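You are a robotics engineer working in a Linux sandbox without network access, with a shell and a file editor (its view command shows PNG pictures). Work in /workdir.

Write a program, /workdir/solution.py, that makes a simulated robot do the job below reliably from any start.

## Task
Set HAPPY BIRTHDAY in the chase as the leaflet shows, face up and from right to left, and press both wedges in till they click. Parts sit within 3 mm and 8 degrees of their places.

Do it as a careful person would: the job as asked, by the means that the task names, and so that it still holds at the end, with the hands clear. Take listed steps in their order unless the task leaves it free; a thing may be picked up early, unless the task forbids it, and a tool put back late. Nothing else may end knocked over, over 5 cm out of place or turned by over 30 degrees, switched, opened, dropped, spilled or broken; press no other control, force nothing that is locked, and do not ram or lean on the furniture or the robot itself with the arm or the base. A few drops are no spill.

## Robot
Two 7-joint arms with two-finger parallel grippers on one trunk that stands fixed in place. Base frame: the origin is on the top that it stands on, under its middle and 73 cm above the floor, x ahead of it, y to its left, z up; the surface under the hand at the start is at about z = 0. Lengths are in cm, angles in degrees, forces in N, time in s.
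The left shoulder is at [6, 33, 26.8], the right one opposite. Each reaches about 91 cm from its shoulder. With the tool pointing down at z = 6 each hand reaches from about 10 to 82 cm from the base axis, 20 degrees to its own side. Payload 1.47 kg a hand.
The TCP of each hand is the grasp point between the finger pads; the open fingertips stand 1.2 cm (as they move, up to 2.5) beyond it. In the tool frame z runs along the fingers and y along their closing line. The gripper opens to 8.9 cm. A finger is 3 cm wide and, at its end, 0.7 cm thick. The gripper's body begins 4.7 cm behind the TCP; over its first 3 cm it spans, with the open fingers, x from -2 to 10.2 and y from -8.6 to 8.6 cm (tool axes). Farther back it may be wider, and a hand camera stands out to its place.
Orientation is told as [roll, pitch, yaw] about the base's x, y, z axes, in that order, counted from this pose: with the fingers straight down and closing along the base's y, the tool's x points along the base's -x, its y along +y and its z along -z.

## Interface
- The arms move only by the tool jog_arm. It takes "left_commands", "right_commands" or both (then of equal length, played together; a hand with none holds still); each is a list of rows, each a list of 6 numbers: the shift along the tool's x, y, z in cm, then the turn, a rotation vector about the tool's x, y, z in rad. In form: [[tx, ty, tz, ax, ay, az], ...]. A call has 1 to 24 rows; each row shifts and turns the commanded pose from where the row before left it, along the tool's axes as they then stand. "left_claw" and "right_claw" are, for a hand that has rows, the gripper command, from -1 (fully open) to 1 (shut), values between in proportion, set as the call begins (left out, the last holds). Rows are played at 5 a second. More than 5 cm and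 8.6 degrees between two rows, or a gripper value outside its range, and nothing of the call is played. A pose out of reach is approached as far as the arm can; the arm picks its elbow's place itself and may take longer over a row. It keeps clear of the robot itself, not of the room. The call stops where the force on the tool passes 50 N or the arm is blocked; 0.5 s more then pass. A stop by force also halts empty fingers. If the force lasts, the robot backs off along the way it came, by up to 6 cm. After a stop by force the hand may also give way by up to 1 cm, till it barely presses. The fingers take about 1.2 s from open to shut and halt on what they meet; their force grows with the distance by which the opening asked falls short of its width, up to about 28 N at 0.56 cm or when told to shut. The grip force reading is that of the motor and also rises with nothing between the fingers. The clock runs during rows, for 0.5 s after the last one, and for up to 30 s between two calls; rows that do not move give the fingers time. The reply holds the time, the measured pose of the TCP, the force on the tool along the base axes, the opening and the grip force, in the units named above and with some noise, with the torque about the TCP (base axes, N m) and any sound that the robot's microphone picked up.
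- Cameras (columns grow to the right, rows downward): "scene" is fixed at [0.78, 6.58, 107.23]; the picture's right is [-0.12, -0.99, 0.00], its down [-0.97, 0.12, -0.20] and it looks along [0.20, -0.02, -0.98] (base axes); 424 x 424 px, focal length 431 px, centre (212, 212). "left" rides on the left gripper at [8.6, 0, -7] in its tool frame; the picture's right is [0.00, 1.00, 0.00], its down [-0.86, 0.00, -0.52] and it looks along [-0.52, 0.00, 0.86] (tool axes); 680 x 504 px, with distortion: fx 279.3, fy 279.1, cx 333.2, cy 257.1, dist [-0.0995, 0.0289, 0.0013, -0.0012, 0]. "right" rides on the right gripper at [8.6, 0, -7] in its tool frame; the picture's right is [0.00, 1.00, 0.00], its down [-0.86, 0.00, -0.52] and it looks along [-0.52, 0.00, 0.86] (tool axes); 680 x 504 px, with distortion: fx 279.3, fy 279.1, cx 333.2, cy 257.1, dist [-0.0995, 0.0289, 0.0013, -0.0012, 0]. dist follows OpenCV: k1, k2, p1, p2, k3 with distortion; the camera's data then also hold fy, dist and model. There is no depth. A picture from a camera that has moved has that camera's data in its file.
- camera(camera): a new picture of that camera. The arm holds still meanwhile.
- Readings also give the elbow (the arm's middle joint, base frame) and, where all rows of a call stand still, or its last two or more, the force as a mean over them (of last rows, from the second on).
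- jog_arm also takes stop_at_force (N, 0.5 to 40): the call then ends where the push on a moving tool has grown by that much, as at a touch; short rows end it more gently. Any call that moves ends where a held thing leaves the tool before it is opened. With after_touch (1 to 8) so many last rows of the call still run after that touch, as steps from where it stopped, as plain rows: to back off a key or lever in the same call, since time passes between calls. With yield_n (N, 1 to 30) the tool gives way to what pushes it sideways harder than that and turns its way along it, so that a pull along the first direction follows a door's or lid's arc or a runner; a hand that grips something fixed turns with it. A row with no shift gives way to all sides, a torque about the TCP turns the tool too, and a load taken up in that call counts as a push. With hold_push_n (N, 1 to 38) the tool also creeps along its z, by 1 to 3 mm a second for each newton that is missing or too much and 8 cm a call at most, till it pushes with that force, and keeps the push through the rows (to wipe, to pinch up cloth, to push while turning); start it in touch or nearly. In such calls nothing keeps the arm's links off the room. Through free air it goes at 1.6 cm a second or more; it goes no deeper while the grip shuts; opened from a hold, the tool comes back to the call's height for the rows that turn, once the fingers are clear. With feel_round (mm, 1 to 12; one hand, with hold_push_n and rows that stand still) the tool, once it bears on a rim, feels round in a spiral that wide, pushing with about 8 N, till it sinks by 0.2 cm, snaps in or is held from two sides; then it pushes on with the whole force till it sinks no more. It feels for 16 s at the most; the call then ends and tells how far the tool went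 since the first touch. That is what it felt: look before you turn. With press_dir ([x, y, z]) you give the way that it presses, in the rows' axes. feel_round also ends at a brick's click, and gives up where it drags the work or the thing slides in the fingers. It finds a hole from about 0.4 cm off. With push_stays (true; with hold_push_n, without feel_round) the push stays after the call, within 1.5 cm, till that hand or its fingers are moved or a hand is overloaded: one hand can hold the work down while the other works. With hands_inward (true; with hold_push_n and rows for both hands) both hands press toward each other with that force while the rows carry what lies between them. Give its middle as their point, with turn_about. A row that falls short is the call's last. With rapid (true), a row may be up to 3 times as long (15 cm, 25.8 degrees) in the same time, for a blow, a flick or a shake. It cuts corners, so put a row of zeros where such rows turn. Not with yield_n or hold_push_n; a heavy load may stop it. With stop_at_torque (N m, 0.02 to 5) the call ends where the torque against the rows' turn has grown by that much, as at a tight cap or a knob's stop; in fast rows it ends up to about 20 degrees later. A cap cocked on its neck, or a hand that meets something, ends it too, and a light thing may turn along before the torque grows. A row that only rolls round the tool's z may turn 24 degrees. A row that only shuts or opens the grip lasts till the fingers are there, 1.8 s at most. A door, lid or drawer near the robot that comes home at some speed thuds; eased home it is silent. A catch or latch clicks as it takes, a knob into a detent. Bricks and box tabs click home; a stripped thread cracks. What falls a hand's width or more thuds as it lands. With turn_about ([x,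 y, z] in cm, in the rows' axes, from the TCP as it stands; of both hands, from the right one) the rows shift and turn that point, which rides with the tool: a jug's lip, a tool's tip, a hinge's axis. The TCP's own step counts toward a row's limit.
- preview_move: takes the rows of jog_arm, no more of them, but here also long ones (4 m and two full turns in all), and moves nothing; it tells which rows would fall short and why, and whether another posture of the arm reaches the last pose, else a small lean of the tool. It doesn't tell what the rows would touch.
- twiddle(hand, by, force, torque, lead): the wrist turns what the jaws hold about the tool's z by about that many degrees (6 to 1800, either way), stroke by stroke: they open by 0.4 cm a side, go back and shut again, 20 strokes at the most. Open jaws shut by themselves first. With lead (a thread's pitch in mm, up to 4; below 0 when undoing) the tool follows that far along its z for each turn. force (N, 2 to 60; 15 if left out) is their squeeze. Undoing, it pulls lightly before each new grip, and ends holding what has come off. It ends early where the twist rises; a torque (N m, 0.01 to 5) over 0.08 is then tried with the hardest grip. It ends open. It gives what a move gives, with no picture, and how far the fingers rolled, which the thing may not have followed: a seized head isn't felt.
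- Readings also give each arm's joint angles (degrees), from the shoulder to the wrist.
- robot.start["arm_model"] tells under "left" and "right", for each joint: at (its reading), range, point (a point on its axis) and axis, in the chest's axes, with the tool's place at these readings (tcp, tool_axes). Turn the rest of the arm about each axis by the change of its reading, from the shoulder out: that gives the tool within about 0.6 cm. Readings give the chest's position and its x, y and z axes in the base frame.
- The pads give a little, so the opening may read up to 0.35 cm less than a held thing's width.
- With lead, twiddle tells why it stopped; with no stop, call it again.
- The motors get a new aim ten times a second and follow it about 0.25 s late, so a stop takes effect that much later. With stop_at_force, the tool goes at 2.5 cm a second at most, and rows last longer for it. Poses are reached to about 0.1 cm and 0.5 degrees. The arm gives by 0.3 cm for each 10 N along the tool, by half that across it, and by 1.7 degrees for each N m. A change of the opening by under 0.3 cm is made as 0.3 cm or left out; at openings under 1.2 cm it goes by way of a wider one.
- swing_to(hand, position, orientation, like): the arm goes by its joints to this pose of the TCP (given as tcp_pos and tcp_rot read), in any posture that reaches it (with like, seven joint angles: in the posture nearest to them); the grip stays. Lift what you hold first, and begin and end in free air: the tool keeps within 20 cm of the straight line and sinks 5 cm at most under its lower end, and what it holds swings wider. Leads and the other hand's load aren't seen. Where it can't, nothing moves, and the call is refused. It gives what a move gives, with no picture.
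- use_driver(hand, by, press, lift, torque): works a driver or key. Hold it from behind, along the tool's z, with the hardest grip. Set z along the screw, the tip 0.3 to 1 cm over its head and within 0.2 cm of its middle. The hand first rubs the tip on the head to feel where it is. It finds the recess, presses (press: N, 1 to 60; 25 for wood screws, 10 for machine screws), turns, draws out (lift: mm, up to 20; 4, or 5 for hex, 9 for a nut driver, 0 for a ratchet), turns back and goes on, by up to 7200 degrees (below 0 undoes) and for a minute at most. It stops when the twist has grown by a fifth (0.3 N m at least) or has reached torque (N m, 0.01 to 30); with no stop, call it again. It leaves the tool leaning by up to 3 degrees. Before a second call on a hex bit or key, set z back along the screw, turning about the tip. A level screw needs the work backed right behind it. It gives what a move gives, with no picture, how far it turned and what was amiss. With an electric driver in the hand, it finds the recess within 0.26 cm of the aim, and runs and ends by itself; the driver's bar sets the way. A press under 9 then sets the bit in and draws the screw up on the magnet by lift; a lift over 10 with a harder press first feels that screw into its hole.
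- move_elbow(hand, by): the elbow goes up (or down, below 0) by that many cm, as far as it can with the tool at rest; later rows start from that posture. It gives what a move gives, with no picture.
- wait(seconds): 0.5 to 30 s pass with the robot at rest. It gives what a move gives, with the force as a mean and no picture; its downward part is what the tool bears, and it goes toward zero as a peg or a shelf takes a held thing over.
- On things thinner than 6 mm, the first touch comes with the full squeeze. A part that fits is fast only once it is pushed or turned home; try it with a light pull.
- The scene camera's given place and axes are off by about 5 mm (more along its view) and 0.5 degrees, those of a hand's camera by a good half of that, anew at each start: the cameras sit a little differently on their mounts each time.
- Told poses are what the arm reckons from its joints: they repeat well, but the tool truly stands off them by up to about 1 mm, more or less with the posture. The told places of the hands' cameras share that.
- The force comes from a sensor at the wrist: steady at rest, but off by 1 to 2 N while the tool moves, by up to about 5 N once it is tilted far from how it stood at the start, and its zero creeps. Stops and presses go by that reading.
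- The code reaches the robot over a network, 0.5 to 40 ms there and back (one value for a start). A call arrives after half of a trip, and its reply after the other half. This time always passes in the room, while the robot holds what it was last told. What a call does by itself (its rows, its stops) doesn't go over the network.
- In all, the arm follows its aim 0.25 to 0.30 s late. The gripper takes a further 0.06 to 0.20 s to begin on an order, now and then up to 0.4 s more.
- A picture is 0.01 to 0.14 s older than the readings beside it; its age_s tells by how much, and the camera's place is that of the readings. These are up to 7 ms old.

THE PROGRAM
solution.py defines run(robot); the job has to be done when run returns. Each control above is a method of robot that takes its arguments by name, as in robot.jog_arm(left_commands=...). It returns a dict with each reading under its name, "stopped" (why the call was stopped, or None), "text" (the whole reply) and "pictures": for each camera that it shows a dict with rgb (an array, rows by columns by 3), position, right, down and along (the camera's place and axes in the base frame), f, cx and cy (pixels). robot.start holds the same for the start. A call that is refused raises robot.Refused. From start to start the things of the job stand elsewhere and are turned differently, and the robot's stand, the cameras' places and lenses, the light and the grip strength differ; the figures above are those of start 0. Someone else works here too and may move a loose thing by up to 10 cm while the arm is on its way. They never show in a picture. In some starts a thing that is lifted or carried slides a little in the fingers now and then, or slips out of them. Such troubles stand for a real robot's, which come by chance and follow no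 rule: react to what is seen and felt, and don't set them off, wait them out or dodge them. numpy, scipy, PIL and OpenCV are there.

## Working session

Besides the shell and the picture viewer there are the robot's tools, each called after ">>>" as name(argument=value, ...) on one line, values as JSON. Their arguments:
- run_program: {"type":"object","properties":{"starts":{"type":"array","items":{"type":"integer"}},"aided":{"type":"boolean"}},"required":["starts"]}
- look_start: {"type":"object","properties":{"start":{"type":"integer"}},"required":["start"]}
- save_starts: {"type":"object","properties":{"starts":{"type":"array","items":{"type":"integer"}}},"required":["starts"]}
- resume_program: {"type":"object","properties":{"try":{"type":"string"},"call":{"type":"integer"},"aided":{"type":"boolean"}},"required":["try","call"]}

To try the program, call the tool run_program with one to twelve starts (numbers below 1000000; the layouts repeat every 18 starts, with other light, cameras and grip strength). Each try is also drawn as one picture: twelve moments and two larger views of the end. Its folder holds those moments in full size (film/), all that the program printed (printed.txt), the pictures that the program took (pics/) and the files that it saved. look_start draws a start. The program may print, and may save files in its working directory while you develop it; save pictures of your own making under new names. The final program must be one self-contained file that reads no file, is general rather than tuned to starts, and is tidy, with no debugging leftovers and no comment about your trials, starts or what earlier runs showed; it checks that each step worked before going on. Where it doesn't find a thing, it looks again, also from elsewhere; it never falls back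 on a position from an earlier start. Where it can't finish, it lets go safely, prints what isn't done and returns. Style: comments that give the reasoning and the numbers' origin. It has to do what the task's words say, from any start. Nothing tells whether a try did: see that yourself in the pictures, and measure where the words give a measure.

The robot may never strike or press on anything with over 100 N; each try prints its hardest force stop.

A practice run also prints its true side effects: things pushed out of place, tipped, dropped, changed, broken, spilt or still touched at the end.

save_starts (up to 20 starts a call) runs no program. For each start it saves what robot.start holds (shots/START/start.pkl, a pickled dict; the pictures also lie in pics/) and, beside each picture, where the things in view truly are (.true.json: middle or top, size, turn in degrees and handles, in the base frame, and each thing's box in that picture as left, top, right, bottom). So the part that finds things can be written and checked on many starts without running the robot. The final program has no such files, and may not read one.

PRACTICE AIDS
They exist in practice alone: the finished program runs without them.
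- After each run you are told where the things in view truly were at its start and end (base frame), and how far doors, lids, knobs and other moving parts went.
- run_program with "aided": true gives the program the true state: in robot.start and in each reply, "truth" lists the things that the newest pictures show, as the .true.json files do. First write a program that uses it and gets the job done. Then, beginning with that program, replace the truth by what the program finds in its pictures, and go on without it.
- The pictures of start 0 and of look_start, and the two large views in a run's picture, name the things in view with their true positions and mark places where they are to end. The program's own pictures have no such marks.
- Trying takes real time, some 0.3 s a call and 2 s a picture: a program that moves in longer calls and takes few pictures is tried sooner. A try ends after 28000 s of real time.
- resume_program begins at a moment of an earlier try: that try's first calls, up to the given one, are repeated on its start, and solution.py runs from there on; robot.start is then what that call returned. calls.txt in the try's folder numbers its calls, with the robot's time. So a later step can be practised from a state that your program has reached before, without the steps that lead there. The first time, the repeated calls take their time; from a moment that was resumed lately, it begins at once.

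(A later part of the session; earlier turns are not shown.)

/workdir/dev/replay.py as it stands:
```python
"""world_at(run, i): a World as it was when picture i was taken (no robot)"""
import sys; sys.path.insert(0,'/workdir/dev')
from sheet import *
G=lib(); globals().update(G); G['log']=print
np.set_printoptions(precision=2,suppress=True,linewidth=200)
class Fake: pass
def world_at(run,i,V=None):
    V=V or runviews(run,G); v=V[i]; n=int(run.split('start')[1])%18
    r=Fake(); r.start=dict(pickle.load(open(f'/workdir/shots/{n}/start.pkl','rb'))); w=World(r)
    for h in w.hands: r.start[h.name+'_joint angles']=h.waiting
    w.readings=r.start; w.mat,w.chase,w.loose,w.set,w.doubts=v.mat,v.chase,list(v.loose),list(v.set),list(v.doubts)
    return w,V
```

```bash
cd /workdir && cat parts/60_world.py
```

```text
# ---------------------------------------------------------------- what is known of the table

def convincing(thing):
    """Signs that are read rightly score 0.65 to 0.9 and chance fits up to 0.6, a plain I somewhat
    more. The bar scores 0.6 to 0.85, and what has only its outline to go by 0.4 to 0.7."""
    if thing.kind in SIGNS:
        return thing.score > 0.62 + 0.08 * (thing.kind == "I")
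    return thing.score > (0.55 if thing.kind == "bar" else 0.36)


def directions(azimuths, tilts):
    return [turn(EZ, azimuth) @ turn(EY, tilt) @ EZ for azimuth in azimuths for tilt in tilts]


class World:
    def __init__(self, robot):
        self.robot, self.readings = robot, robot.start
        self.hands = [Hand(self, "left"), Hand(self, "right")]
        self.hands[0].other, self.hands[1].other = self.hands[::-1]
        self.mat = self.chase = None
        self.loose = []         # Things that lie about
        self.set = []           # Things in the chase, posed in its frame
        self.doubts = []        # points where something lies that wasn't made out
        self.taken = []         # points where something was in the way of putting a part down
        self.barred = []        # (hand, tool pose) that was tried in vain
        self.slack = {}         # how far left of its place each row's last block stands
        self.give = 0.0         # how much less than a part's width the opening reads
        self.surveys = 0
        self.clicks = 0         # how many the microphone has picked up

    def chase_boxes(self):
        if self.chase is None:
            return []
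        return SHAPES["chase"].boxes(self.chase) + [part.moved(self.chase).box for part in self.set]

    def obstacles(self, but=None):
        loose = [thing.box for thing in self.loose if thing is not but]
        doubts = [Box(Pose(point), (1.4, 1.4, 1.4)) for point in self.doubts]
        return MAST + furniture(self.mat) + self.chase_boxes() + loose + doubts

    def screens(self, but=None):
        """What can hide a loose part from the cameras."""
        return furniture(self.mat)[1:] + MAST + self.chase_boxes() + [t.box for t in self.loose if t is not but]

    # ---- looking

    def look_at(self, target, ways, distances, hands=None, size=2.5):
        """A picture of the target from one of the directions and distances, the first ones preferred."""
        wishes = [(target + distance * way, i / len(ways) + j / 2)
                  for i, way in enumerate(ways) for j, distance in enumerate(distances)]
        wishes = [wish for wish in wishes
                  if not any(box.hides(target, wish[0]) for box in furniture(self.mat) + MAST)]
        poses, costs = [], []
        for yaw, lean in itertools.product(range(0, 360, 30), (-25, -10, 10, 30, 50)):
            R = tool_axes(yaw, lean)
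            for eye, cost in wishes:
                x, y, z = (target - eye) @ R @ CAMERA.R
                # The picture spans 1.2 to each side and 0.9 up; from 0.1 down the fingers are in it.
                if abs(x) + size < 0.9 * z and -0.8 * z < y - size and y + size < 0.2 * z:
                    poses.append(Pose(eye - R @ CAMERA.p, R))
                    costs.append(cost + np.hypot(x, y) / z)
        order = np.argsort(costs)[:240]
        poses, costs, boxes = [poses[i] for i in order], np.array(costs)[order], self.obstacles()
        choices = []
        for hand in hands or self.hands:
            def judge(some, q):
                room = hand.room_for([poses[i] for i in some], q, [hand.gap] * len(q), boxes)
                # No picture is worth reaching in beside the mast or folding the arm right up.
                easy = (abs(q[:, [0, 4]]).max(1) < 85) & (q[:, 3] < 170) & [poses[i].p[0] > 9 for i in some]
                return np.where(easy & (np.min(room, 0) > 2), 0, np.inf)
            q, cost = hand.postures(poses, (0, 35, -35), judge)
            cost += costs + abs(q - hand.joints).max(1) / 250 + 0.5 * (not hand.other.parked)
            choices += [(cost[i], hand, q[i], poses[i]) for i in np.argsort(cost)[:2] if np.isfinite(cost[i])]
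        for _, hand, q, pose in sorted(choices, key=lambda choice: choice[0]):
            try:
                hand.travel(q, pose)
                return hand.look()
            except Trouble as trouble:
                log("no look:", trouble, q)
                continue
        return None

    def overview(self):
        for hand in self.hands:
            hand.park()
        return [hand.look() for hand in self.hands]

    def get_bearings(self):
        """Finds the mat and the chase, calibrates both cameras on the chase, and lists the parts."""
        views = [View(self.robot.start["pictures"][hand.name], hand.gap, hand.mount) for hand in self.hands]
        anywhere = Pose((35, 0, 0)), 35, range(-30, 31, 2)          # all that the arms can reach
        self.mat = find_mat(views, *anywhere)
        views = self.overview()
        self.mat = find_mat(views, *anywhere)
        for hand, view in zip(self.hands, views):
            rgb, seen = view.sample(self.mat(plane_grid(np.arange(-14, 15), np.arange(-35, 36), MAT_TOP)))
            hand.gain[0] = np.exp(np.median(greenness(rgb[seen])) - MAT_GREEN)
            view.rgb *= hand.gain
        self.seek_chase(views)
        for hand in self.hands:
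            hand.grip(0)                                            # shut fingers hide the least
            views += self.calibrate(hand)
        self.mat = find_mat(views, self.mat, 2, np.arange(-2, 2.1, 0.4))
        self.survey(views)

    def seek_chase(self, views):
        pose, score = find_chase(views, self.mat.shifted((MAT_TOP + FLOOR) * EZ), 45, range(0, 360, 5))
        if score < 0.45:
            raise Trouble("the chase is nowhere to be seen")
        self.chase = find_chase(views, pose, 1, np.arange(-4, 4.1))[0]

    def calibrate(self, hand):
        views = []
        for first in (0, 45):
            for azimuth in range(first, 360, 90):
                ways = directions([azimuth + by for by in (0, 20, -20)], (28, 15))
                views.append(self.look_at(self.chase.p, ways, (21, 26), [hand], size=7))
            views = [view for view in views if view]
            chase = calibrate(views, self.chase, hand.mount)
            if chase:
                self.chase = chase
                return views
            self.seek_chase(self.overview())
        raise Trouble(f"the {hand.name} camera could not be calibrated")

    def survey(self, views):
        """Pictures of the whole mat and of the table between it and the robot, each time from other places."""
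        shift = min(self.surveys, 1) * turn(EZ, 150 * self.surveys) @ (7, 0, 0)
        self.surveys += 1
        targets = [self.mat((5, y, 2)) + shift for y in (-27, 27)] + [(14, y, 2) + shift for y in (-42, -17, 17, 42)]
        views = list(views)
        for target in sorted(targets, key=lambda target: target[1]):
            views.append(self.look_at(target, directions((0, 60, -60), (5, 20, 35)), (27, 33), size=8))
        views = [view for view in views if view]
        x, y = self.mat.p[:2]
        # Things are moved by 10 cm at most, so they stay about that near to the mat. The longer
        # one is searched for, the further back and the fainter the spots that are looked into.
        zeal = min(self.surveys - 1, 2)
        area = (0, x + MAT_HALF[0] + 3 + 3 * zeal, y - MAT_HALF[1] - 16, y + MAT_HALF[1] + 16)
        self.update(views, area, 0.28 * 0.75 ** zeal)
        self.settle_doubts()

    def views_of(self, views, corners, but=None):
        """Those of the views that show these points freely, the sharpest first."""
        screens, middle = self.screens(but), corners.mean(0)
        views = [view for view in views if view.shows(corners).mean() > 0.7
                 and not any(box.hides(middle, view.camera.p) and box.distance(middle) > 0 for box in screens)]
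        return sorted(views, key=lambda view: np.linalg.norm(view.camera.p - middle) ** 2 / view.camera.p[2])

    def update(self, views, area, faint=0.28):
        """Takes what lies in an area (x0, x1, y0, y1) anew from the pictures."""
        def inside(point):
            return area[0] < point[0] < area[1] and area[2] < point[1] < area[3]

        points = []
        for thing in list(self.loose):
            seeing = self.views_of(views, thing.box.corners(), thing)
            if seeing and inside(thing.centre) and not self.confirm(thing, seeing[:2]):
                self.loose.remove(thing)
                points.append(thing.centre)
        self.doubts = [point for point in self.doubts
                       if not (inside(point) and self.views_of(views, point + box_corners(-np.ones(3), np.ones(3))))]
        if not any(thing.kind == "bar" for thing in self.loose + self.set) and not any(h.held for h in self.hands):
            bar = find_bar(views, self.mat.shifted(MAT_TOP * EZ), 45, range(0, 180, 4), self.mat, self.screens())
            if convincing(bar):
                self.loose.append(bar)
        for point in points:
            self.recognise(views, point)
        known = [box.corners(0.5) for box in furniture(self.mat)[1:] + MAST + self.chase_boxes()]
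        known += [thing.box.corners(0.6) for thing in self.loose] + [column(0, 0, 7, 5, 9)]
        known += [column(*hand.chain.shoulder[:2], 7.3, 6, 27) for hand in self.hands]
        for strength, point in find_spots(views, self.mat, area, known):
            point = point + EZ * (ground(self.mat, point) + 1.1 - point[2])
            if strength > 0.7 * faint and all(thing.box.distance(point) > 0.8 for thing in self.loose):
                if not self.recognise(views, point) and strength > faint:
                    self.doubts.append(point)

    def confirm(self, thing, views):
        """Whether a thing is still there and is what it was taken for. Brings its pose up to date."""
        screens = self.screens(thing)
        if thing.kind == "bar":
            level = flat_pose(*thing.pose.p, bearing(thing.pose.R[:, 0]))
            again = find_bar(views, level, 1, range(-3, 4), self.mat, screens)
            pose, there = again.pose, convincing(again)
        else:
            pose, support = (fit(thing.shape, thing.pose, views, FREE / 10, screens, reach=2) if self.on_chase(thing)
                             else settled(thing.kind, thing.pose, views, self.mat, screens))
            # Where nothing lies, the mat's lines and the wood's grain bear out 0.3 of the edges at most.
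            there = support > 0.36
        if (thing.kind in PLAIN or thing.upright) and not self.on_chase(thing):
            read = read_upright(views, thing.centre, self.mat, screens)
            own = judged(thing.kind, thing.pose, views, self.mat, screens).score if thing.upright else 0.7
            if convincing(read) and read.upright and read.kind == thing.kind:
                pose, there, thing.score = read.pose, True, max(thing.score, read.score)
            elif convincing(read) and read.upright and read.score > own and thing.box.distance(read.centre) < 0:
                there = False
            elif thing.upright and facing(pose, views[0]) > 0.7 and own < 0.55:
                there = False                                   # its sign would show from here
        if not there or np.linalg.norm(pose.p - thing.pose.p) > 1.2:
            return False
        # A symmetric part keeps the way round that it was first given.
        thing.pose = max((pose @ same for same in Thing(thing.kind, pose).symmetries),
                         key=lambda pose: np.trace(pose.R.T @ thing.pose.R))
        return True

    def recognise(self, views, point):
        """Adds the upright block or the wedge that lies about a point, if there is one."""
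        views = self.views_of(views, point + box_corners((-1.5, -1.5, -1), (1.5, 1.5, 1)))[:2]
        if not views:
            return None
        block = read_upright(views, point, self.mat, self.screens())
        if convincing(block) and block.upright:
            return self.add(block)
        wedge = read_wedge(views, point, self.mat, self.screens())
        return self.add(wedge) if convincing(wedge) else None

    def add(self, thing):
        """Two things can't share a place; the better seen one is kept."""
        rivals = [other for other in self.loose if other.box.distance(thing.centre) < 0.4]
        if any(rival.score > thing.score for rival in rivals):
            return None
        self.loose = [other for other in self.loose if other not in rivals] + [thing]
        self.doubts = [point for point in self.doubts if thing.box.distance(point) > 1.2]
        return thing

    def look_round(self, point, first, tilts, distances, size=2.5):
        views = [self.look_at(point, directions([first + azimuth + by for by in (0, 20, -20)], tilts), distances, size=size)
                 for azimuth in range(0, 360, 90)]
        return [view for view in views if view]

    def look_closely(self, point):
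        return self.look_at(point, directions(range(0, 360, 60), (12, 25)), (17, 22))

    def examine(self, point, first=0.0):
        """Looks at a place from all sides, for a part that doesn't lie flat and face up."""
        views = self.look_round(point, first, (55, 42, 28), (17, 22))
        views = [*filter(None, [self.look_closely(point)]), *views]
        former = [thing for thing in self.loose if np.linalg.norm((thing.centre - point)[:2]) < 1.2]
        self.loose = [thing for thing in self.loose if thing not in former]
        self.doubts = [other for other in self.doubts if np.linalg.norm(other - point) > 1.2]
        if not views:
            return
        screens = self.screens()
        wedge = read_wedge(views, point, self.mat, screens)
        plain = find_outline(views, point, list(PLAIN), self.mat, screens)
        blocks = [read_sides(views, plain.box, self.mat, screens), read_upright(views, point, self.mat, screens)]
        blocks += [judged(thing.kind, thing.pose, views, self.mat, screens) for thing in former if thing.kind in SIGNS]
        block = max(blocks, key=lambda thing: thing.score)
        log("examined", point, len(views), [(t.kind, round(float(t.score), 2)) for t in (*blocks, wedge, plain)])
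        thing = next(filter(convincing, (block, wedge, plain)), None)
        if thing:
            thing.examined = True
            self.add(thing)

    def look_about(self, view, point, half=7.0):
        self.update([view], (point[0] - half, point[0] + half, point[1] - half, point[1] + half))

    def settle_doubts(self):
        """A close look from above at each doubtful place, and one from all sides if that won't do."""
        for thing in list(self.loose):
            # From afar, the side of a block that has fallen over can pass for a faint sign.
            if thing in self.loose and thing.upright and thing.score < 0.7 and (view := self.look_closely(thing.centre)):
                self.look_about(view, thing.centre, 4.0)
        for point in list(self.doubts):
            if any(point is other for other in self.doubts) and (view := self.look_closely(point)):
                self.look_about(view, point, 4.0)
        for point in list(self.doubts):
            if any(point is other for other in self.doubts):
                self.examine(point)

    def on_edge(self, thing):
        """Whether it lies so near the mat's edge that it may lean on it."""
        return -0.4 < (abs(self.mat.local(thing.centre)[:2]) - MAT_HALF).max() < 2.0

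    def on_chase(self, thing):
        return Thing("chase", self.chase).box.distance(thing.centre * (1, 1, 0) + 2 * EZ) < 0.3

    def look_down(self, point, size=9.0):
        return self.look_at(point, directions(range(0, 360, 60), (10, 25)), (26, 32), size=size)

    def look_for_dropped(self, thing):
        """Searches below the place where a part was last held, and the chase if that is near."""
        point, before = thing.centre * (1, 1, 0) + 2 * EZ, len(self.loose)
        view = self.look_down(point)
        if view:
            self.look_about(view, point, 14)
        if len(self.loose) <= before and Thing("chase", self.chase).box.distance(point) < 12:
            self.search_chase(thing.kind, point)

    def search_chase(self, kind, near):
        """Looks the chase over from all sides for a part that is not in its place."""
        point = self.chase(np.clip(self.chase.local(near), (-7, -2, 2), (7, 2, 2)))
        views = self.look_round(point, bearing(self.chase.R[:, 0]) + 45, (42, 28), (20, 25), 5)
        views += filter(None, [self.look_at(point, directions(range(0, 360, 60), (5, 15)), (20, 25), size=7)])
        self.loose = [thing for thing in self.loose if not self.on_chase(thing)]
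        if kind == "bar":
            return self.update(views, (0, 0, 0, 0))
        if kind in SIGNS:
            kind = min(PLAIN, key=lambda plain: abs(PLAIN[plain] - WIDTH[kind]))
        known = [part.moved(self.chase) for part in self.set] + self.loose
        thing = find_astray(views, kind, self.chase, self.mat, known)
        log("  astray", thing and (round(thing.score, 2), self.chase.local(thing.centre), rotvec(self.chase.R.T @ thing.pose.R)))
        if thing and convincing(thing):
            self.add(thing)

    def look_again(self, thing):
        if self.on_chase(thing):
            self.search_chase(thing.kind, thing.centre)
        elif thing.kind == "bar":
            self.loose.remove(thing)
            self.update(self.look_round(thing.centre, 45, (35, 20), (26, 32), 9), (0, 0, 0, 0))
        else:
            self.examine(thing.centre)

    def see_chase(self, view):
        """Brings the chase's pose up to date; tells whether it is about where it was."""
        screens = [part.moved(self.chase).box for part in self.set]
        # The two arms' reckonings differ by up to 0.3 cm, which is more than one fit can bridge.
        starts = [self.chase @ Pose(shift) for shift in plane_grid(*[np.array([-0.3, 0, 0.3])] * 2).reshape(-1, 3)]
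        pose, support = max((fit(SHAPES["chase"], start, [view], (0.3, 0.3, 0.02, 0.05, 0.05, 0.5), screens, reach=4)
                             for start in starts), key=lambda one: one[1])
        log("  chase", round(support, 2), self.chase.offset_to(pose))
        # Where it is, 0.6 to 0.85 of its edges are borne out.
        if support > 0.45:
            self.chase = flat_pose(*pose.p[:2], MAT_TOP + FLOOR, bearing(pose.R[:, 0]))
        return support > 0.45

    def follow_chase(self):
        """Finds the chase anew, for it may have been moved with all that is in it."""
        self.seek_chase(self.overview())
        view = self.look_down(self.chase.p)
        if view:
            self.chase = find_chase([view], self.chase, 1, np.arange(-3, 3.1, 0.5))[0]
        if not (view and self.see_chase(view)):
            raise Trouble("the chase can't be made out")

    def offset_of(self, part, view):
        """How far along its row a set part is seen from its place; None if it doesn't stand there."""
        home = self.chase @ part.pose
        screens = SHAPES["chase"].boxes(self.chase) + [other.moved(self.chase).box for other in self.set if other is not part]
        fits = [fit(part.shape, home @ Pose((x, 0, 0)), [view], (0.3, 0.1, 0.02, 0.5, 0.5, 2), screens, axes=home.R)
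                for x in (0, -0.4, -0.8)]
        pose, support = max(fits, key=lambda one: one[1])
        off = home.offset_to(pose)
        log("  sits", part.kind, round(support, 2), part.kind in SIGNS and round(likeness(part.kind, pose, [view]), 2), off)
        # Parts that stand well have a support of 0.55 and more, and their signs a likeness of 0.75.
        good = support > 0.4 and (part.kind not in SIGNS or likeness(part.kind, pose, [view]) > 0.55)
        return off[0] if good and abs(off[1]) < 0.3 and abs(off[5]) < 7 else None

    def see_set(self, part, view):
        """Whether the part that was just let go stands in its row; a second look is from above."""
        self.set.append(part)
        self.see_chase(view)
        off = self.offset_of(part, view)
        if off is None and (view := self.look_down(self.chase(part.pose.p), 5)):
            off = self.offset_of(part, view)
        if off is None:
            self.set.remove(part)
        elif part.kind in SIGNS:
            self.slack[np.sign(part.pose.p[1])] = min(0.0, off)
        return off is not None
```

```bash
cd /workdir && cat parts/70_plan.py
```

```text
# ---------------------------------------------------------------- choosing how to take a part

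HOVER = 5.0         # the hand travels and looks this far above a grasp


class Grasp:
    """The tool's pose in a part's frame, from its closing line, its way in and its fingertips' middle."""

    def __init__(self, closing, approach, tip, width, cost=0.0, spare=1.3):
        self.tool = Pose(tip - approach * fingertip(width), np.c_[np.cross(closing, approach), closing, approach])
        self.width, self.opening, self.cost = width, round(width + spare, 2), cost


@functools.cache
def setting_grasps(kind):
    """Grasps that leave the fingers clear when the part stands in its place.

    They close across the row, so the pads square the part to its channel, which is only
    0.1 cm wider than a block.
    """
    if kind == "bar":
        options = [(-EZ, (x, 0, 0.35), abs(x) / 3) for x in (0, 2.5, -2.5, 5, -5)]
    elif kind == "wedge":
        # It lies flat and has to stand, so the hand leans one way to take it and the other to
        # set it. One corner of the fingertips clears the mat by 0.2 cm, and their edge the bar's
        # end, 1.5 cm outside the wedge's middle.
        options = []
        for lean in (32, 40, 50):
            c, s = np.cos(np.radians(lean)), np.sin(np.radians(lean))
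            corner = np.array([0.5, 0, BAR_HIGH + 0.1 + 2.0 * s / c])
            options.append((np.array([s, 0, -c]), corner - 1.5 * np.array([c, 0, s]), (lean - 32) / 10))
    else:
        # The fingertips end just above the bar. They are wider than a block, and must not
        # stand out on its right, where it goes against its neighbour.
        options = [(-EZ, (WIDTH[kind] / 2 - 1.6, 0, 1.05), 0.0)]
    width = 2 * SHAPES[kind].high[1]
    return [Grasp(side * EY, approach, np.array(tip), width, cost + tight, spare)
            for approach, tip, cost in options for side in (1, -1) for spare, tight in ((1.3, 0), (0.6, 1.5))]


@functools.cache
def shifting_grasps(kind):
    """Grasps for taking a part elsewhere or tipping it over: across any axis, from any way."""
    shape, grasps = SHAPES[kind], []
    middle, half = (shape.low + shape.high) / 2, (shape.high - shape.low) / 2
    for axis, angle in itertools.product(np.eye(3)[half < 3], (0, 20, 35, 45, 55, 70)):
        for quarter in range(0, 360, 90):
            approach = turn(axis, angle + quarter) @ np.roll(axis, 1)
            edge, below = np.cross(axis, approach), abs(approach) > 0.5
            # As deep as leaves the fingertips' corners 0.25 cm above any face that it may lie on.
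            deepest = min(0.4, *((half - 0.25 - 1.55 * abs(edge))[below] / abs(approach[below])))
            for less, spare in ((0, 1.3), (0.5, 0.7), (0.85, 0.6)):
                if half @ abs(approach) + deepest - less > 0.65:
                    grasps += [Grasp(side * axis, approach, middle + (deepest - less) * approach,
                                     2 * half @ axis, 3 * less, spare) for side in (1, -1)]
    return grasps


def reach(hand, tools, gaps, boxes, snug=False):
    """Joint angles above each tool pose and the cost of working there, infinite where the hand
    can't. With snug, the fingers' room has been seen to by the choice of grasp."""
    tilt = np.degrees(np.arccos([np.clip(-tool.R[2, 2], -1, 1) for tool in tools]))
    some = [i for i, tool in enumerate(tools) if tilt[i] < 62 and abs(tool.R[2, 1]) < 0.6]
    above, cost = np.zeros((len(tools), 7)), np.full(len(tools), np.inf)
    if not some:
        return above, cost

    def judge(chosen, q):
        poses, wide = zip(*((tools[some[i]], gaps[some[i]]) for i in chosen))
        over = [lifted(pose, HOVER) for pose in poses]
        q_over, margin = hand.chain.inverse(over, seed=q)
        fingers, rest = np.minimum(hand.room_for(poses, q, wide, boxes), hand.room_for(over, q_over, wide, boxes))
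        fingers = np.maximum(fingers, 1.0 if snug else -9)
        price = np.maximum(0, 1.5 - rest) + 2 * np.maximum(0, 0.5 - fingers)
        return np.where((margin > 2) & (fingers > 0.12) & (rest > 0), price, np.inf)

    q, cost[some] = hand.postures([tools[i] for i in some], judge=judge)
    above[some] = hand.chain.inverse([lifted(tools[i], HOVER) for i in some], seed=q)[0]
    return above, cost + tilt / 60


@dataclasses.dataclass
class Move:
    """One carry of a part from start to goal, with the arm's postures above both."""
    cost: float
    hand: Hand
    grasp: Grasp
    start: Pose
    goal: Pose
    q_start: np.ndarray
    q_goal: np.ndarray
    final: bool


def tips_needed(kind, R):
    """How often a part that lies so must be tipped over before it can go into the chase."""
    if kind == "wedge":
        return int(abs(R[2, 0]) < 0.7)
    return 0 if R[2, 2] > 0.7 else 1 if R[2, 2] > -0.7 else 2


class Planner:
    """Finds the next carry of a part on its way to a goal, by way of free places on the mat."""

    def __init__(self, world, thing, goal=None):
        self.world, self.thing, self.goal = world, thing, goal
        self.boxes, self.memory = world.obstacles(but=thing), {}

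    def reach(self, hand, pose, grasps, snug=False):
        key = (hand, pose.p.tobytes(), pose.R.tobytes(), id(grasps))
        if key not in self.memory:
            tools = [pose @ grasp.tool for grasp in grasps]
            q, cost = reach(hand, tools, [grasp.opening for grasp in grasps], self.boxes, snug)
            for who, bad in self.world.barred:
                offs = np.array([bad.offset_to(tool) for tool in tools])
                cost[(who is hand) & (abs(offs[:, :3]).max(1) < 1) & (abs(offs[:, 3:]).max(1) < 7)] = np.inf
            self.memory[key] = q, cost
        return self.memory[key]

    def carries(self, start, goal, grasps, final=False):
        for hand in self.world.hands:
            q0, first = self.reach(hand, start, grasps)
            if np.isfinite(first).any():
                q1, last = self.reach(hand, goal, grasps, final)
                cost = first + last + [grasp.cost for grasp in grasps] + 0.3 * (not hand.other.parked)
                i = cost.argmin()
                if np.isfinite(cost[i]):
                    yield Move(cost[i], hand, grasps[i], start, goal, q0[i], q1[i], final)

    def direct(self, start):
        """The best carry straight into the chase. Of a symmetric part, any way round will do."""
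        moves = [move for same in self.thing.symmetries
                 for move in self.carries(start @ same, self.goal, setting_grasps(self.thing.kind), True)]
        return min(moves, key=lambda move: move.cost, default=None)

    def room(self, points):
        """The distance from all that stands on or beside the mat."""
        return np.min([box.distance(points) for box in self.boxes if box.corners()[:, 2].max() > MAT_TOP + 0.1], 0)

    def free_places(self):
        """Places on the mat well apart, roomy and near to where both arms work at ease."""
        mat = self.world.mat
        points = mat(plane_grid(np.arange(-12, 11, 1.5), np.arange(-33, 34, 1.5), MAT_TOP + 1)).reshape(-1, 3)
        room = np.min([self.room(points), *(np.linalg.norm(points - point, axis=1) - 2 for point in self.world.taken)], 0)
        needed = min(np.linalg.norm(self.thing.box.half[:2]), 2.0) + 1.5
        merit = np.where(room > needed, np.minimum(room, needed + 4) - np.linalg.norm(points - (36, 0, 2), axis=1) / 6, -np.inf)
        for _ in range(4):
            if np.isfinite(merit.max()):
                point = points[merit.argmax()]
                merit[np.linalg.norm(points - point, axis=1) < 12] = -np.inf
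                yield point

    def stops(self, point, most_tips):
        """Poses in which the part may be put down at a point."""
        shape = self.thing.shape
        for rest, yaw in itertools.product(RESTS, range(0, 360, 45)):
            R = turn(EZ, yaw) @ rest
            # A wedge on its tip or the bar on its end would topple.
            steady = self.thing.kind not in ("wedge", "bar") or abs(R[2, 0 if self.thing.kind == "wedge" else 2]) > 0.9
            if steady and tips_needed(self.thing.kind, R) <= most_tips:
                pose = Pose(point - R @ (shape.low + shape.high) / 2, R)
                pose = pose.shifted(EZ * (MAT_TOP - pose(shape.corners)[:, 2].min()))
                if self.thing.kind != "bar" or self.room(pose(shape.points)).min() > 1.5:
                    yield pose

    def within(self, start, carries, places):
        """The first of the best so many carries that lead from a pose to the goal."""
        if carries == 1:
            return self.direct(start)
        best = None
        for stop in (stop for point in places for stop in self.stops(point, carries - 2)):
            turned = np.degrees(np.arccos(np.clip(start.R[2] @ stop.R[2], -1, 1)))
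            if turned < 115:
                move = min(self.carries(start, stop, shifting_grasps(self.thing.kind)), key=lambda m: m.cost, default=None)
                after = move and (best is None or move.cost < best.cost) and self.within(stop, carries - 1, places)
                if after and (best is None or move.cost + after.cost < best.cost):
                    move.cost += after.cost
                    best = move
        return best

    def straight(self):
        pose = self.thing.pose
        # A block that leans is first set down flat, for the pads don't level it.
        level = abs(pose.R[2]).max() > 0.99 or self.thing.kind == "bar"
        if level and tips_needed(self.thing.kind, pose.R) == 0:
            return self.direct(pose)
        return None

    def roundabout(self):
        for carries in (2, 3, 4):
            for point in self.free_places():
                move = self.within(self.thing.pose, carries, [point])
                if move:
                    return move
        return None

    def resting_place(self, hand, grasp):
        """Where a part that is already held can be put down: its pose and the posture above it."""
        grasps, choices = [grasp], []
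        for point in self.free_places():
            for stop in self.stops(point, 2):
                q, cost = self.reach(hand, stop, grasps)
                choices.append((cost[0] + 3 * tips_needed(self.thing.kind, stop.R), stop, q[0]))
        cost, stop, q = min(choices, key=lambda choice: choice[0], default=(np.inf, None, None))
        return (stop, q) if np.isfinite(cost) else None

    def aside(self, tipped=False):
        """A carry to a free place, where the part can be seen and taken from all sides."""
        pose = self.thing.pose
        for point in self.free_places():
            moves = [move for stop in self.stops(point, 2) if (abs(pose.R[2] @ stop.R[2]) < 0.7) == tipped
                     for move in self.carries(pose, stop, shifting_grasps(self.thing.kind))]
            if moves:
                return min(moves, key=lambda move: move.cost)
        return None


def places():
    """The parts in the leaflet's order, posed in the chase's frame."""
    parts, wedges = [Thing("bar", Pose())], []
    for side, signs in ((1, ("star", *"HAPPY", "star")), (-1, "BIRTHDAY")):
        right, y = BED[0], side * (BED[1] + 0.8) / 2            # midway between the bar and the rim
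        for sign in signs:
            parts.append(Thing(sign, Pose((right - WIDTH[sign] / 2, y, 0))))
            right -= WIDTH[sign]
        wedges.append(Thing("wedge", Pose(((right - BED[0]) / 2, y, 0))))
    return parts + wedges
```

```bash
cd /workdir && cat parts/80_job.py; cat dev/debug.py
```

```text
# ---------------------------------------------------------------- handling one part

class Carry:
    """Takes a part and puts it down or sets it in the chase, as a Move says."""

    def __init__(self, world, thing, move):
        self.world, self.thing, self.move = world, thing, move
        self.hand, self.grasp = move.hand, move.grasp

    def go_above(self, pose, q):
        tool = pose @ self.grasp.tool
        try:
            self.hand.travel(q, lifted(tool, HOVER))
        except Trouble as trouble:
            if not isinstance(trouble, Dropped):
                self.world.barred.append((self.hand, tool))
            raise

    def pick(self):
        """Takes the part. Gives False, with the hand clear, where the plan no longer fits."""
        world, hand, grasp, thing, move = self.world, self.hand, self.grasp, self.thing, self.move
        thing.pose = move.start
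        self.go_above(move.start, move.q_start)
        hand.grip(grasp.opening)
        # Somebody may have moved it, or put something in the way, since it was last seen.
        world.look_about(hand.look(), thing.centre)
        off = move.start.offset_to(thing.pose)
        log("pick", thing.kind, hand.name, thing in world.loose, round(thing.score, 2), off, thing.centre, move.final, round(move.cost, 1))
        if thing not in world.loose or np.linalg.norm(off[:3]) > 1.0 or np.linalg.norm(off[3:]) > 8:
            return False
        tool = thing.pose @ grasp.tool
        fingers, rest = hand.room_for([tool], move.q_start[None], [grasp.opening], world.obstacles(but=thing))
        if fingers[0] < 0.03 or rest[0] < -0.3 or not hand.can_follow(lifted(tool, 2.2), tool):
            world.barred.append((hand, tool))
            return False
        hand.arrive(lifted(tool, 2.6), step=1.5)
        blocked = hand.move(tool, step=0.4, stop_at_force=5)
        if not blocked:
            hand.grip(0)
        log("  gripped", blocked, hand.gap, grasp.width)
        # A raised sign adds 0.15 cm to a block, and a wrong guess of its side at least 0.3.
        # Where it is only taken elsewhere, to be looked at again, that doesn't matter.
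        if blocked or abs(hand.gap - grasp.width - 0.05) > (0.17 if move.final else 0.5):
            self.let_go()
            world.barred.append((hand, tool))
            world.look_again(thing)
            return False
        if move.final and not thing.gauged:
            thing.gauged = True
            if hand.gap + world.give > (WIDTH["star"] + ROW_DEPTH) / 2:
                thing.pose = thing.pose @ flat_pose(0, 0, 0, 90)
                self.let_go()
                return False
        if thing.kind == "bar":
            world.give = grasp.width - hand.gap
        world.loose.remove(thing)
        # The pads centre and square it; between them it stays as the hand came to stand.
        hand.held = thing.moved(tool.nudged(tool.offset_to(hand.pose) * (1, 0, 1, 0, 1, 0)).inverse())
        hand.arrive(lifted(tool, HOVER), step=1.5)
        return True

    def let_go(self, spare=1.3):
        hand = self.hand
        hand.held = None
        hand.grip(min(hand.gap + spare, self.grasp.opening))
        hand.move(lifted(hand.aim, HOVER), step=1.5)

    def see_held(self, view):
        """Where the part sits between the pads. How far it is from the camera can't be told."""
        held, tool = self.hand.held, view.tool
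        gripped, closing = tool @ held.pose, tool.R[:, 1]
        self.sight = unit(np.cross(closing, np.cross(tool(held.centre) - view.camera.p, closing)))
        axes = np.c_[np.cross(closing, self.sight), closing, self.sight]

        def fitted(guess, slide, tilt, reach):
            if held.kind == "bar":          # it is long enough for its size to show how far it is
                return fit_bar(guess, [view], (0.2, 0.05, slide, 0.1, tilt, 0.3), ())
            return fit(held.shape, guess, [view], (slide, 0.05, 0.01, 0.1, tilt, 0.1), reach=reach, axes=axes)

        pose, support = fitted(gripped, 0.15, 0.5, 3)
        first, middle = support, tool(held.centre)
        sink, tilts = -unit(EZ - closing * closing[2]), (0, -4, 4) if held.kind == "bar" else (0, -10, 10)
        for slide, tilt in itertools.product((0, 0.4, 0.8, -0.3), tilts):
            about = spin(tilt * closing)
            guess = Pose(middle + about @ (gripped.p - middle) + slide * sink, about @ gripped.R)
            other, more = fitted(guess, 0.3, 4, 4)
            # A freer fit always gains a little, so it has to gain more than that.
            if more > max(support, first + 0.12):
                pose, support = other, more
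        log("  held", round(first, 2), round(support, 2), gripped.offset_to(pose))
        held.pose = tool.inverse() @ pose
        view.paint(view.open, held.moved(tool).box.corners(0.3), 0)
        return support

    def put_down(self, goal, q):
        """Lowers the part till it touches the mat."""
        world, hand = self.world, self.hand
        self.go_above(goal, q)
        view = hand.look()
        self.see_held(view)
        world.look_about(view, goal.p)
        if min((thing.box.distance(goal(self.thing.shape.points)).min() for thing in world.loose), default=9) < 1:
            raise Trouble("something has been put where the part was to go")
        tool = goal @ hand.held.pose.inverse()
        if np.linalg.norm(rotvec(tool.R.T @ hand.aim.R)) > 12:
            tool = goal @ self.grasp.tool
        # It stops short of the mat where the part has slid up, by no more than the fingertips' room.
        spare = tool(finger_points(hand.gap)[:, :3])[:, 2].min() - MAT_TOP - 0.05
        hand.move(lifted(tool, -np.clip(spare, 0, 0.3)), step=0.4, stop_at_force=4)
        thing = hand.held.moved(hand.pose)
        log("  put", goal.offset_to(thing.pose))
        # The thinnest part is 1.3 cm thick, and none slides that far in the fingers unseen.
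        if thing.centre[2] > goal(thing.shape.corners)[:, 2].mean() + 1.0:
            world.taken.append(thing.centre * (1, 1, 0) + 2 * EZ)
            world.doubts.append(world.taken[-1])
            hand.move(lifted(tool, HOVER + 1))
            raise Trouble("something lies where the part was to go")
        self.let_go()
        thing.pose = Pose(thing.pose.p + EZ * (goal.p[2] - thing.pose.p[2]), goal.R)
        world.add(thing)

    def put_away(self):
        """Puts the part on any free place as it now sits in the fingers, or else back where it was."""
        self.grasp = copy.copy(self.grasp)
        self.grasp.tool = self.hand.held.pose.inverse()
        place = Planner(self.world, self.hand.held).resting_place(self.hand, self.grasp)
        self.put_down(*place or (self.move.start, self.move.q_start))

    def set_down_here(self):
        """The last resort: straight down until the part rests on something."""
        self.hand.move(self.hand.pose.shifted(-self.hand.pose.p[2] * EZ), step=0.4, stop_at_force=4)
        self.let_go()

    # ---- in the chase

    def at(self, x, y, z):
        """The tool's pose with the part so far from its place, along the chase's axes."""
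        return self.home.shifted(self.world.chase.R @ (x, y, z))

    def where(self, pose=None):
        return ((pose or self.hand.pose).p - self.home.p) @ self.world.chase.R

    def feel(self, step, force, x=None, y=None, z=None):
        """Moves along the chase's axes until it gets there or the part touches something."""
        goal = [now if wish is None else wish for now, wish in zip(self.where(self.hand.aim), (x, y, z))]
        stopped = self.hand.move(self.at(*goal), step=step, stop_at_force=force)
        log("    feel", np.array(goal), stopped, self.where(), "F", self.hand.force @ self.world.chase.R)
        return stopped

    def sight_in(self, place):
        """One picture shows both the part and the chase, so that the camera's errors cancel."""
        world, hand = self.world, self.hand
        view = hand.look()
        support = self.see_held(view)
        if not world.see_chase(view):
            raise ChaseMoved("the chase is not where it was")
        self.home = world.chase @ place.pose @ hand.held.pose.inverse()
        if support < 0.4 or np.linalg.norm(rotvec(self.home.R.T @ hand.aim.R)) > 15:
            raise Trouble(f"the {place.kind} has turned in the fingers")

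    def set_in(self, place):
        self.go_above(self.move.goal, self.move.q_goal)
        self.sight_in(place)
        if place.kind == "bar":
            self.lay_bar(place)
        else:
            self.lower_into_row(place)
        # The fingers open only a little, for the other row stands 1.6 cm away.
        self.let_go(0.55)

    def lay_bar(self, place):
        """Its notches leave 0.05 cm all round, less than the arm's aim, so it is felt in."""
        hand = self.hand
        for attempt in range(5):
            hand.arrive(self.at(0, 0, RIM + 0.8))
            self.feel(0.15, 4, z=0)
            # With one end still on the rim its middle would stand 0.45 cm high.
            if self.where()[2] > 0.2:
                hand.move(hand.aim, hold_push_n=6, feel_round=2 + attempt % 3)
                log("    felt", self.where())
            if self.where()[2] < 0.2:
                return
            # It may have turned between the pads meanwhile.
            hand.move(lifted(hand.pose, 1.8), step=1.0)
            self.sight_in(place)
        raise Trouble("the bar does not go into its notches")

    def find_rim(self, x, y, lowest):
        """Sets the part on the rim, which tells how far from the camera it sits in the fingers."""
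        self.hand.arrive(self.at(x, y, TYPE_HIGH + 0.7), step=1.5)
        touched = self.feel(0.25, 4, z=lowest)
        low = self.where()[2] - RIM
        # The neighbour's top is 1.25 cm above the rim, more than a part slides.
        if touched and -0.45 < low < 0.85:
            # Most of the doubt lies along the line of sight, unless that is nearly level.
            way = self.sight * self.sight[2] + 0.2 * EZ
            shift = way * low / way[2]
            self.hand.held.pose = self.hand.held.pose.shifted(-shift @ self.hand.pose.R)
            self.home = self.home.shifted(shift)
            return True
        return False

    def lowest(self):
        """The part's height where the fingertips are 0.1 cm above the bar."""
        tips = self.world.chase.local(self.home(finger_points(self.hand.gap)[:, :3]))
        return max(0.05, BAR_HIGH + 0.1 - tips[tips[:, 0] > -9.4, 2].min(initial=9))

    def lower_into_row(self, place):
        """The bar stands 0.5 cm above the rim, so a part can find its channel by touching it."""
        hand, out, wedge = self.hand, np.sign(place.pose.p[1]), place.kind == "wedge"
        # The last block of a row has 1.5 cm to spare, and comes down in the middle of that.
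        slack = self.world.slack.get(out, 0.0)
        left = slack - 0.4 if wedge else slack / 2 - 0.7
        for attempt in range(4):
            if not self.find_rim(left, 0.35 * out, self.lowest()):
                left -= 0.3 * (self.where()[2] > BAR_HIGH)
                hand.move(lifted(hand.aim, 1.0))
                continue
            hand.arrive(self.at(left, 0.35 * out, RIM + 0.2))
            self.feel(0.06, 3.5, y=-0.35 * out)
            # The channel is 0.1 cm wider than the part, and this centres it.
            y = self.where(hand.aim)[1] + 0.05 * out
            # Its slot is 0.14 cm wider than a wedge, which finds it by touching the last block.
            if wedge:
                self.feel(0.08, 4, x=0.3, y=y)
            lowest = self.lowest()
            self.feel(0.15, 6, x=self.where(hand.aim)[0] - 0.07 * wedge, y=y, z=lowest)
            if self.where()[2] < (RIM - 0.15 if wedge else min(lowest + 0.2, RIM - 0.15)):
                break
            hand.move(lifted(hand.aim, 1.0))
        else:
            raise Trouble(f"the {place.kind} does not go into its row")
        # Sliding to the right also closes any gap further along the row.
        for _ in range(2):
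            if not wedge and self.where()[0] < -0.15:
                self.feel(0.08, 4, x=0.3)


# ---------------------------------------------------------------- the job

class Job:
    def __init__(self, robot):
        self.world = World(robot)
        self.parts = places()
        self.carry = None
        self.chores = []        # what has to be seen to before the work goes on
        self.clicked = []       # the wedges that have been heard to click
        self.searches = 0       # how often the table has been searched for the present part

    def plan(self, place):
        """The next carry toward filling a place, as (thing, move), or None after a look round."""
        world, goal = self.world, self.world.chase @ place.pose
        for thing in world.loose:
            if thing.kind != "bar" and world.on_chase(thing):
                move = Planner(world, thing).aside() or Planner(world, thing).aside(tipped=True)
                return (thing, move) if move else self.make_room(thing)
        things = [thing for thing in world.loose if thing.kind == place.kind]
        if not things:
            return self.search(place.kind)
        planners = [Planner(world, thing, goal) for thing in things]
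        choices = [(planner.thing, planner.straight()) for planner in planners]
        choices = [choice for choice in choices if choice[1]]
        if choices:
            thing, move = min(choices, key=lambda choice: choice[1].cost - choice[0].gauged)
        else:
            thing, move = next(((p.thing, move) for p in planners if (move := p.roundabout())), (things[0], None))
        if not thing.examined and thing.kind != "bar" and (thing.kind == "wedge" or world.on_edge(thing)):
            world.examine(thing.centre, bearing(thing.pose.R[:, 1]))
            return None
        return (thing, move) if move else self.make_room(thing)

    def make_room(self, thing):
        """For a part that can't be taken: a closer look, or its nearest neighbour is moved away."""
        world = self.world
        log("make room", thing.kind, thing.centre, world.doubts)
        if world.doubts:
            return world.settle_doubts()
        for other in sorted(world.loose, key=lambda other: other.box.distance(thing.centre)):
            if other is not thing and other.box.distance(thing.centre) < 7:
                move = Planner(world, other).aside()
                if move:
                    return other, move
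        world.barred.clear()
        world.look_again(thing)
        raise Trouble(f"neither hand can take the {thing.kind}")

    def search(self, kind):
        """A missing block may be one whose sign was misread or hidden; else the table is searched anew."""
        world = self.world
        log("looking for", kind, [t.kind for t in world.loose], world.doubts)
        if world.doubts:
            return world.settle_doubts()
        have = collections.Counter(thing.kind for thing in world.loose + world.set)
        surplus = have - collections.Counter(place.kind for place in self.parts)
        suspects = sorted((thing for thing in world.loose if thing.kind in surplus), key=lambda thing: thing.score)
        for thing in suspects:
            if not thing.examined:
                return world.examine(thing.centre)
        for thing in suspects:
            if thing.kind in PLAIN and kind in SIGNS:
                # If no sign shows from any side, it lies on it.
                move = Planner(world, thing).aside(tipped=True) or Planner(world, thing).aside()
                if move:
                    thing.examined = False
                    return thing, move
        self.searches += 1
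        if self.searches > 5:
            raise Missing(f"the {kind} is nowhere to be found")
        if self.searches == 2:
            return world.search_chase(kind, world.chase.p)
        return world.survey(world.overview())

    def step(self, place):
        """One look or one carry toward filling a place."""
        world, chosen = self.world, self.plan(place)
        if chosen:
            carry = self.carry = Carry(world, *chosen)
            if not carry.pick():
                return
            if not carry.move.final:
                carry.put_down(carry.move.goal, carry.move.q_goal)
                return
            clicks = world.clicks
            carry.set_in(place)
            if not world.see_set(place, carry.hand.look()):
                self.chores.append(functools.partial(world.search_chase, place.kind, world.chase(place.pose.p)))
            elif world.clicks > clicks and place.kind == "wedge":
                self.clicked.append(place)

    def press(self, wedge):
        """Presses a wedge home with the shut fingertips."""
        world = self.world
        head = (world.chase @ wedge.pose)((0, 0, wedge.shape.high[2]))
        # Shut, the fingertips have about the shape of the wedge's head.
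        tools = [Pose(head + fingertip(0) * EZ, tool_axes(bearing(world.chase.R[:, 0]) + yaw)) for yaw in (90, -90)]
        choices = []
        for hand in world.hands:
            above, cost = reach(hand, tools, [0.0] * len(tools), world.obstacles(), snug=True)
            choices += [(price + abs(q - hand.joints).max() / 200, hand, q, tool) for price, q, tool in zip(cost, above, tools)]
        price, hand, q, tool = min(choices, key=lambda choice: choice[0])
        if not np.isfinite(price):
            raise Trouble("neither hand can reach the wedge")
        hand.grip(0)
        hand.travel(q, lifted(tool, HOVER))
        before = world.chase
        if not world.see_chase(hand.look()):
            raise ChaseMoved("the chase is not where it was")
        tool, clicks = world.chase @ before.inverse() @ tool, world.clicks
        hand.arrive(lifted(tool, 2.6))
        hand.move(lifted(tool, -0.2), step=0.25, stop_at_force=3)
        log("  wedge top", hand.pose.p - tool.p)
        # On its catch it stands 0.1 cm high, and with its tip on the rim 0.9.
        seated = hand.pose.p[2] - tool.p[2] < 0.7
        # It clicks only under a straight push, so the tool gives way to any force from the side.
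        for push in (10, 18, 26, 32, 38, 38) if seated else ():
            if world.clicks == clicks:
                hand.move(hand.aim, rests=6, hold_push_n=push, yield_n=2)
                log("  press", push, hand.pose.p - tool.p, hand.force, world.readings.get("heard"))
        hand.aim = hand.pose
        hand.move(lifted(tool, HOVER))
        if world.clicks > clicks:
            self.clicked.append(wedge)
        elif not seated:
            world.set.remove(wedge)
            world.search_chase("wedge", head)
        else:
            raise Trouble("the wedge has not clicked")

    def done(self, place):
        return place in (self.clicked if place.kind == "wedge" else self.world.set)

    def persist(self, goal_reached, action, tries):
        """Repeats an action, and between tries sees to whatever went wrong. Tells whether it worked."""
        world = self.world
        for _ in range(tries):
            try:
                if self.carry and self.carry.hand.held:
                    self.carry.put_away()
                elif self.chores:
                    self.chores[0]()
                    del self.chores[0]
                elif goal_reached():
                    return True
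                else:
                    action()
            except Missing:
                raise
            except Exception as trouble:
                # The remedy is always the same: put down what is held, and plan anew.
                print(f"Trying again: {trouble}")
                log("TROUBLE", trouble if isinstance(trouble, Trouble) else traceback.format_exc())
                if isinstance(trouble, Dropped):
                    log("DROPPED", trouble.thing.centre, world.chase.local(trouble.thing.centre))
                    self.chores.append(functools.partial(world.look_for_dropped, trouble.thing))
                elif isinstance(trouble, ChaseMoved):
                    self.chores.append(world.follow_chase)
        return False

    def fill(self, place):
        def action():
            (self.press if place in self.world.set else self.step)(place)
        self.searches = 0
        return self.persist(lambda: self.done(place), action, 30)

    def check(self, parts):
        """A last look from above; what isn't seen in its place counts as not done."""
        world = self.world
        for tilt in (10, 30):
            view = parts and world.look_at(world.chase.p, directions(range(0, 360, 60), (tilt,)), (24, 30), size=11)
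            if view and world.see_chase(view):
                offsets = [world.offset_of(part, view) for part in parts]
                parts = [part for part, off in zip(parts, offsets) if off is None or abs(off) > 0.3]
        return parts

    def work(self):
        world, parts = self.world, self.parts
        try:
            if self.persist(lambda: world.surveys > 0, world.get_bearings, 4):
                log([(t.kind, round(float(t.score), 2)) for t in self.world.loose], self.world.doubts)
                # The leaflet's order is kept, so the work ends at a part that can't be set.
                all(self.fill(place) for place in parts)
        except Missing as reason:
            print(f"Giving up: {reason}")
        self.chores.clear()
        if not self.persist(lambda: True, None, 4):
            self.carry.set_down_here()
        unseen = self.check([place for place in parts if self.done(place)])
        self.persist(lambda: all(hand.parked for hand in world.hands), world.overview, 5)
        missing = [place.kind for place in parts if place in unseen or not self.done(place)]
        print(f"Not done: {', '.join(missing)}." if missing else "HAPPY BIRTHDAY is set and both wedges have clicked.")


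def run(robot):
    Job(robot).work()
import pickle, traceback
np.set_printoptions(precision=2, suppress=True, linewidth=200)
_state = dict(world=None, pics=[], calls=0)
def log(*a):
    w = _state['world']
    print('[%d p%d %.0fs]' % (_state['calls'], len(_state['pics']), w.readings['time'] if w else 0), *a, file=_state['log'], flush=True)
_USUAL = {'time', 'stopped', 'text', 'pictures', 'truth', 'chest position', 'chest axes', 'stops so far', 'head pan, tilt'}
class _Robot:
    def __init__(s, r): s.r = r; s.start = r.start; s.Refused = r.Refused
    def __getattr__(s, k):
        f = getattr(s.r, k)
        def g(**kw):
            _state['calls'] += 1
            try: rep = f(**kw)
            except s.Refused as e: log('   ! refused', k, np.round(kw.get('position', 0)), np.round(kw.get('like', 0))); raise
            if k == 'camera':
                p = dict(rep['pictures'][kw['camera']]); p['rgb'] = cv2.imencode('.png', p['rgb'])[1]
                w = _state['world']; h = [h for h in w.hands if h.name == kw['camera']][0]
                pk = lambda T: (T.p, T.R) if T is not None else None
                p.update(joints=[x.joints for x in w.hands], hand=h.name, gap=h.gap + 0.25*bool(h.held), mount=h.mount.copy(), gain=h.gain.copy(), truth=rep.get('truth'), chase=pk(w.chase), mat=pk(w.mat),
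                         held=h.held and (h.held.kind, pk(h.held.pose)), set=[(t.kind, pk(t.pose)) for t in w.set], loose=[(t.kind, pk(t.pose)) for t in w.loose], doubts=list(w.doubts))
                _state['pics'].append(p)
            else:
                new = {x: rep[x] for x in rep if x not in _USUAL and not x.startswith(('left', 'right', 'stopped', 'the '))} if k != 'preview_move' else {}
                if k == 'swing_to' and abs(np.subtract(rep[kw['hand'] + '_joint angles'], kw['like'])).max() > 20: log('   ! other posture', np.round(kw['like']), np.round(rep[kw['hand'] + '_joint angles']))
                if new or (rep.get('stopped') and 'as much as was asked' not in rep['stopped']): log('   !', k, rep.get('stopped'), new)
            return rep
        return g
_init = World.__init__
def _world_init(self, robot):
    _state['world'] = self; _init(self, robot)
World.__init__ = _world_init
_run = run
def run(robot):
    _state.update(pics=[], calls=0, log=open('log.txt','w'))
    try: _run(_Robot(robot))
    except Exception: log(traceback.format_exc()); print(traceback.format_exc()[-200:])
    log('end')
    pickle.dump(dict(pics=_state['pics']), open('pics.pkl', 'wb'))
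```

```bash
cd /workdir && cat dev/t_conf.py; ls tmp/o*; tail -5 tmp/o2 tmp/o3 2>/dev/null; cat dev/show.sh; cat dev/build.py; nproc; python3 dev/build.py dev/debug.py
```

```text
"""confirm on things that are there (unmoved, per the end of the first survey + truth) and on empty places"""
import sys; sys.path.insert(0,'/workdir/dev')
from replay import *
import t_way,collections
np.set_printoptions(precision=2)
rng=np.random.default_rng(0)
for run in sys.argv[1:]:
    V=runviews(run,G); T=t_way.make(int(run.split('start')[1])%18)[1].loose; pos=[];neg=[];sc=[]
    for i,v in enumerate(V[:125]):
        if v.held or not v.loose or i<16: continue
        w,_=world_at(run,i,V)
        for t in list(w.loose):
            if t.kind=='bar' or np.linalg.norm(t.centre-v.camera.p)>24 or not w.views_of([v],t.box.corners(),t): continue
            if not any(u.kind==t.kind and np.linalg.norm(u.centre-t.centre)<.5 for u in T): continue
            c=copy.copy(t); w.loose=[c if u is t else u for u in v.loose]
            ok=w.confirm(c,[v]); pos.append(ok)
            if not ok: print('   lost',i,t.kind,t.centre,round(settled(t.kind,t.pose,[v],w.mat,w.screens(c))[1],2),round(facing(t.pose,v),2),round(np.linalg.norm(t.centre-v.camera.p)),round(judged(t.kind,t.pose,[v],w.mat,w.screens(c)).score,2))
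            g=copy.copy(t); g.pose=t.pose.shifted(turn(EZ,rng.uniform(0,360))@(5,0,0)); w.loose=list(v.loose)
            if min(b.distance(g.centre) for b in w.screens())>2 and w.views_of([v],g.box.corners()):
                neg.append(settled(g.kind,g.pose,[v],w.mat,w.screens())[1])
    print(run,'kept',sum(pos),'of',len(pos),'empty',len(neg),np.sort(neg)[-4:],flush=True)
tmp/o1
tmp/o2
#!/bin/bash
# show.sh RUN [grep pattern]
f=$(ls -d runs/$1*| head -1)/log.txt
sed 's/  */ /g; s/\[ /[/g; s/ \]/]/g; s/0\. /0 /g; s/-0 /0 /g' $f | grep '^\[' | grep -v "None {'head pan[^}]*\]}" | grep -E "${2:-.}" | cut -c1-${3:-170}
import sys,glob
parts=sorted(glob.glob('/workdir/parts/*.py'))
extra=sys.argv[1:]
open('/workdir/solution.py','w').write(''.join(open(p).read() for p in parts)+''.join('\n\n'+open(p).read() for p in extra))
2
```

```bash
cd /workdir && cat tmp/o2 | tail -30; echo ----; cat tmp/o1 | tail -30
```

```text
025_start24 kept 73 of 73 empty 44 [0.19 0.2  0.2  0.21]
   lost 17 B [34.3  16.35  1.97] 0.68 0.82 20 0.2
   lost 23 P [ 36.   -42.39   1.98] 0.61 0.76 24 0.18
   lost 54 B [34.24 16.37  1.97] 0.29 0.53 17 0.09
   lost 55 B [34.24 16.37  1.97] 0.1 0.71 17 0.04
   lost 56 B [34.24 16.37  1.97] 0.15 0.52 17 0.11
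   lost 57 B [34.24 16.37  1.97] 0.16 0.53 17 0.08
025_start25 kept 57 of 63 empty 43 [0.24 0.26 0.27 0.3 ]
025_start26 kept 52 of 52 empty 35 [0.19 0.2  0.22 0.23]
----
   lost 29 H [ 45.4  -44.9    1.97] 0.16 0.52 17 0.09
   lost 30 H [ 45.4  -44.9    1.97] 0.2 0.53 17 0.08
   lost 31 H [ 45.4  -44.9    1.97] 0.24 0.53 17 0.24
   lost 32 H [ 45.4  -44.9    1.97] 0.13 0.87 17 0.03
025_start19 kept 59 of 63 empty 45 [0.27 0.28 0.34 0.35]
```

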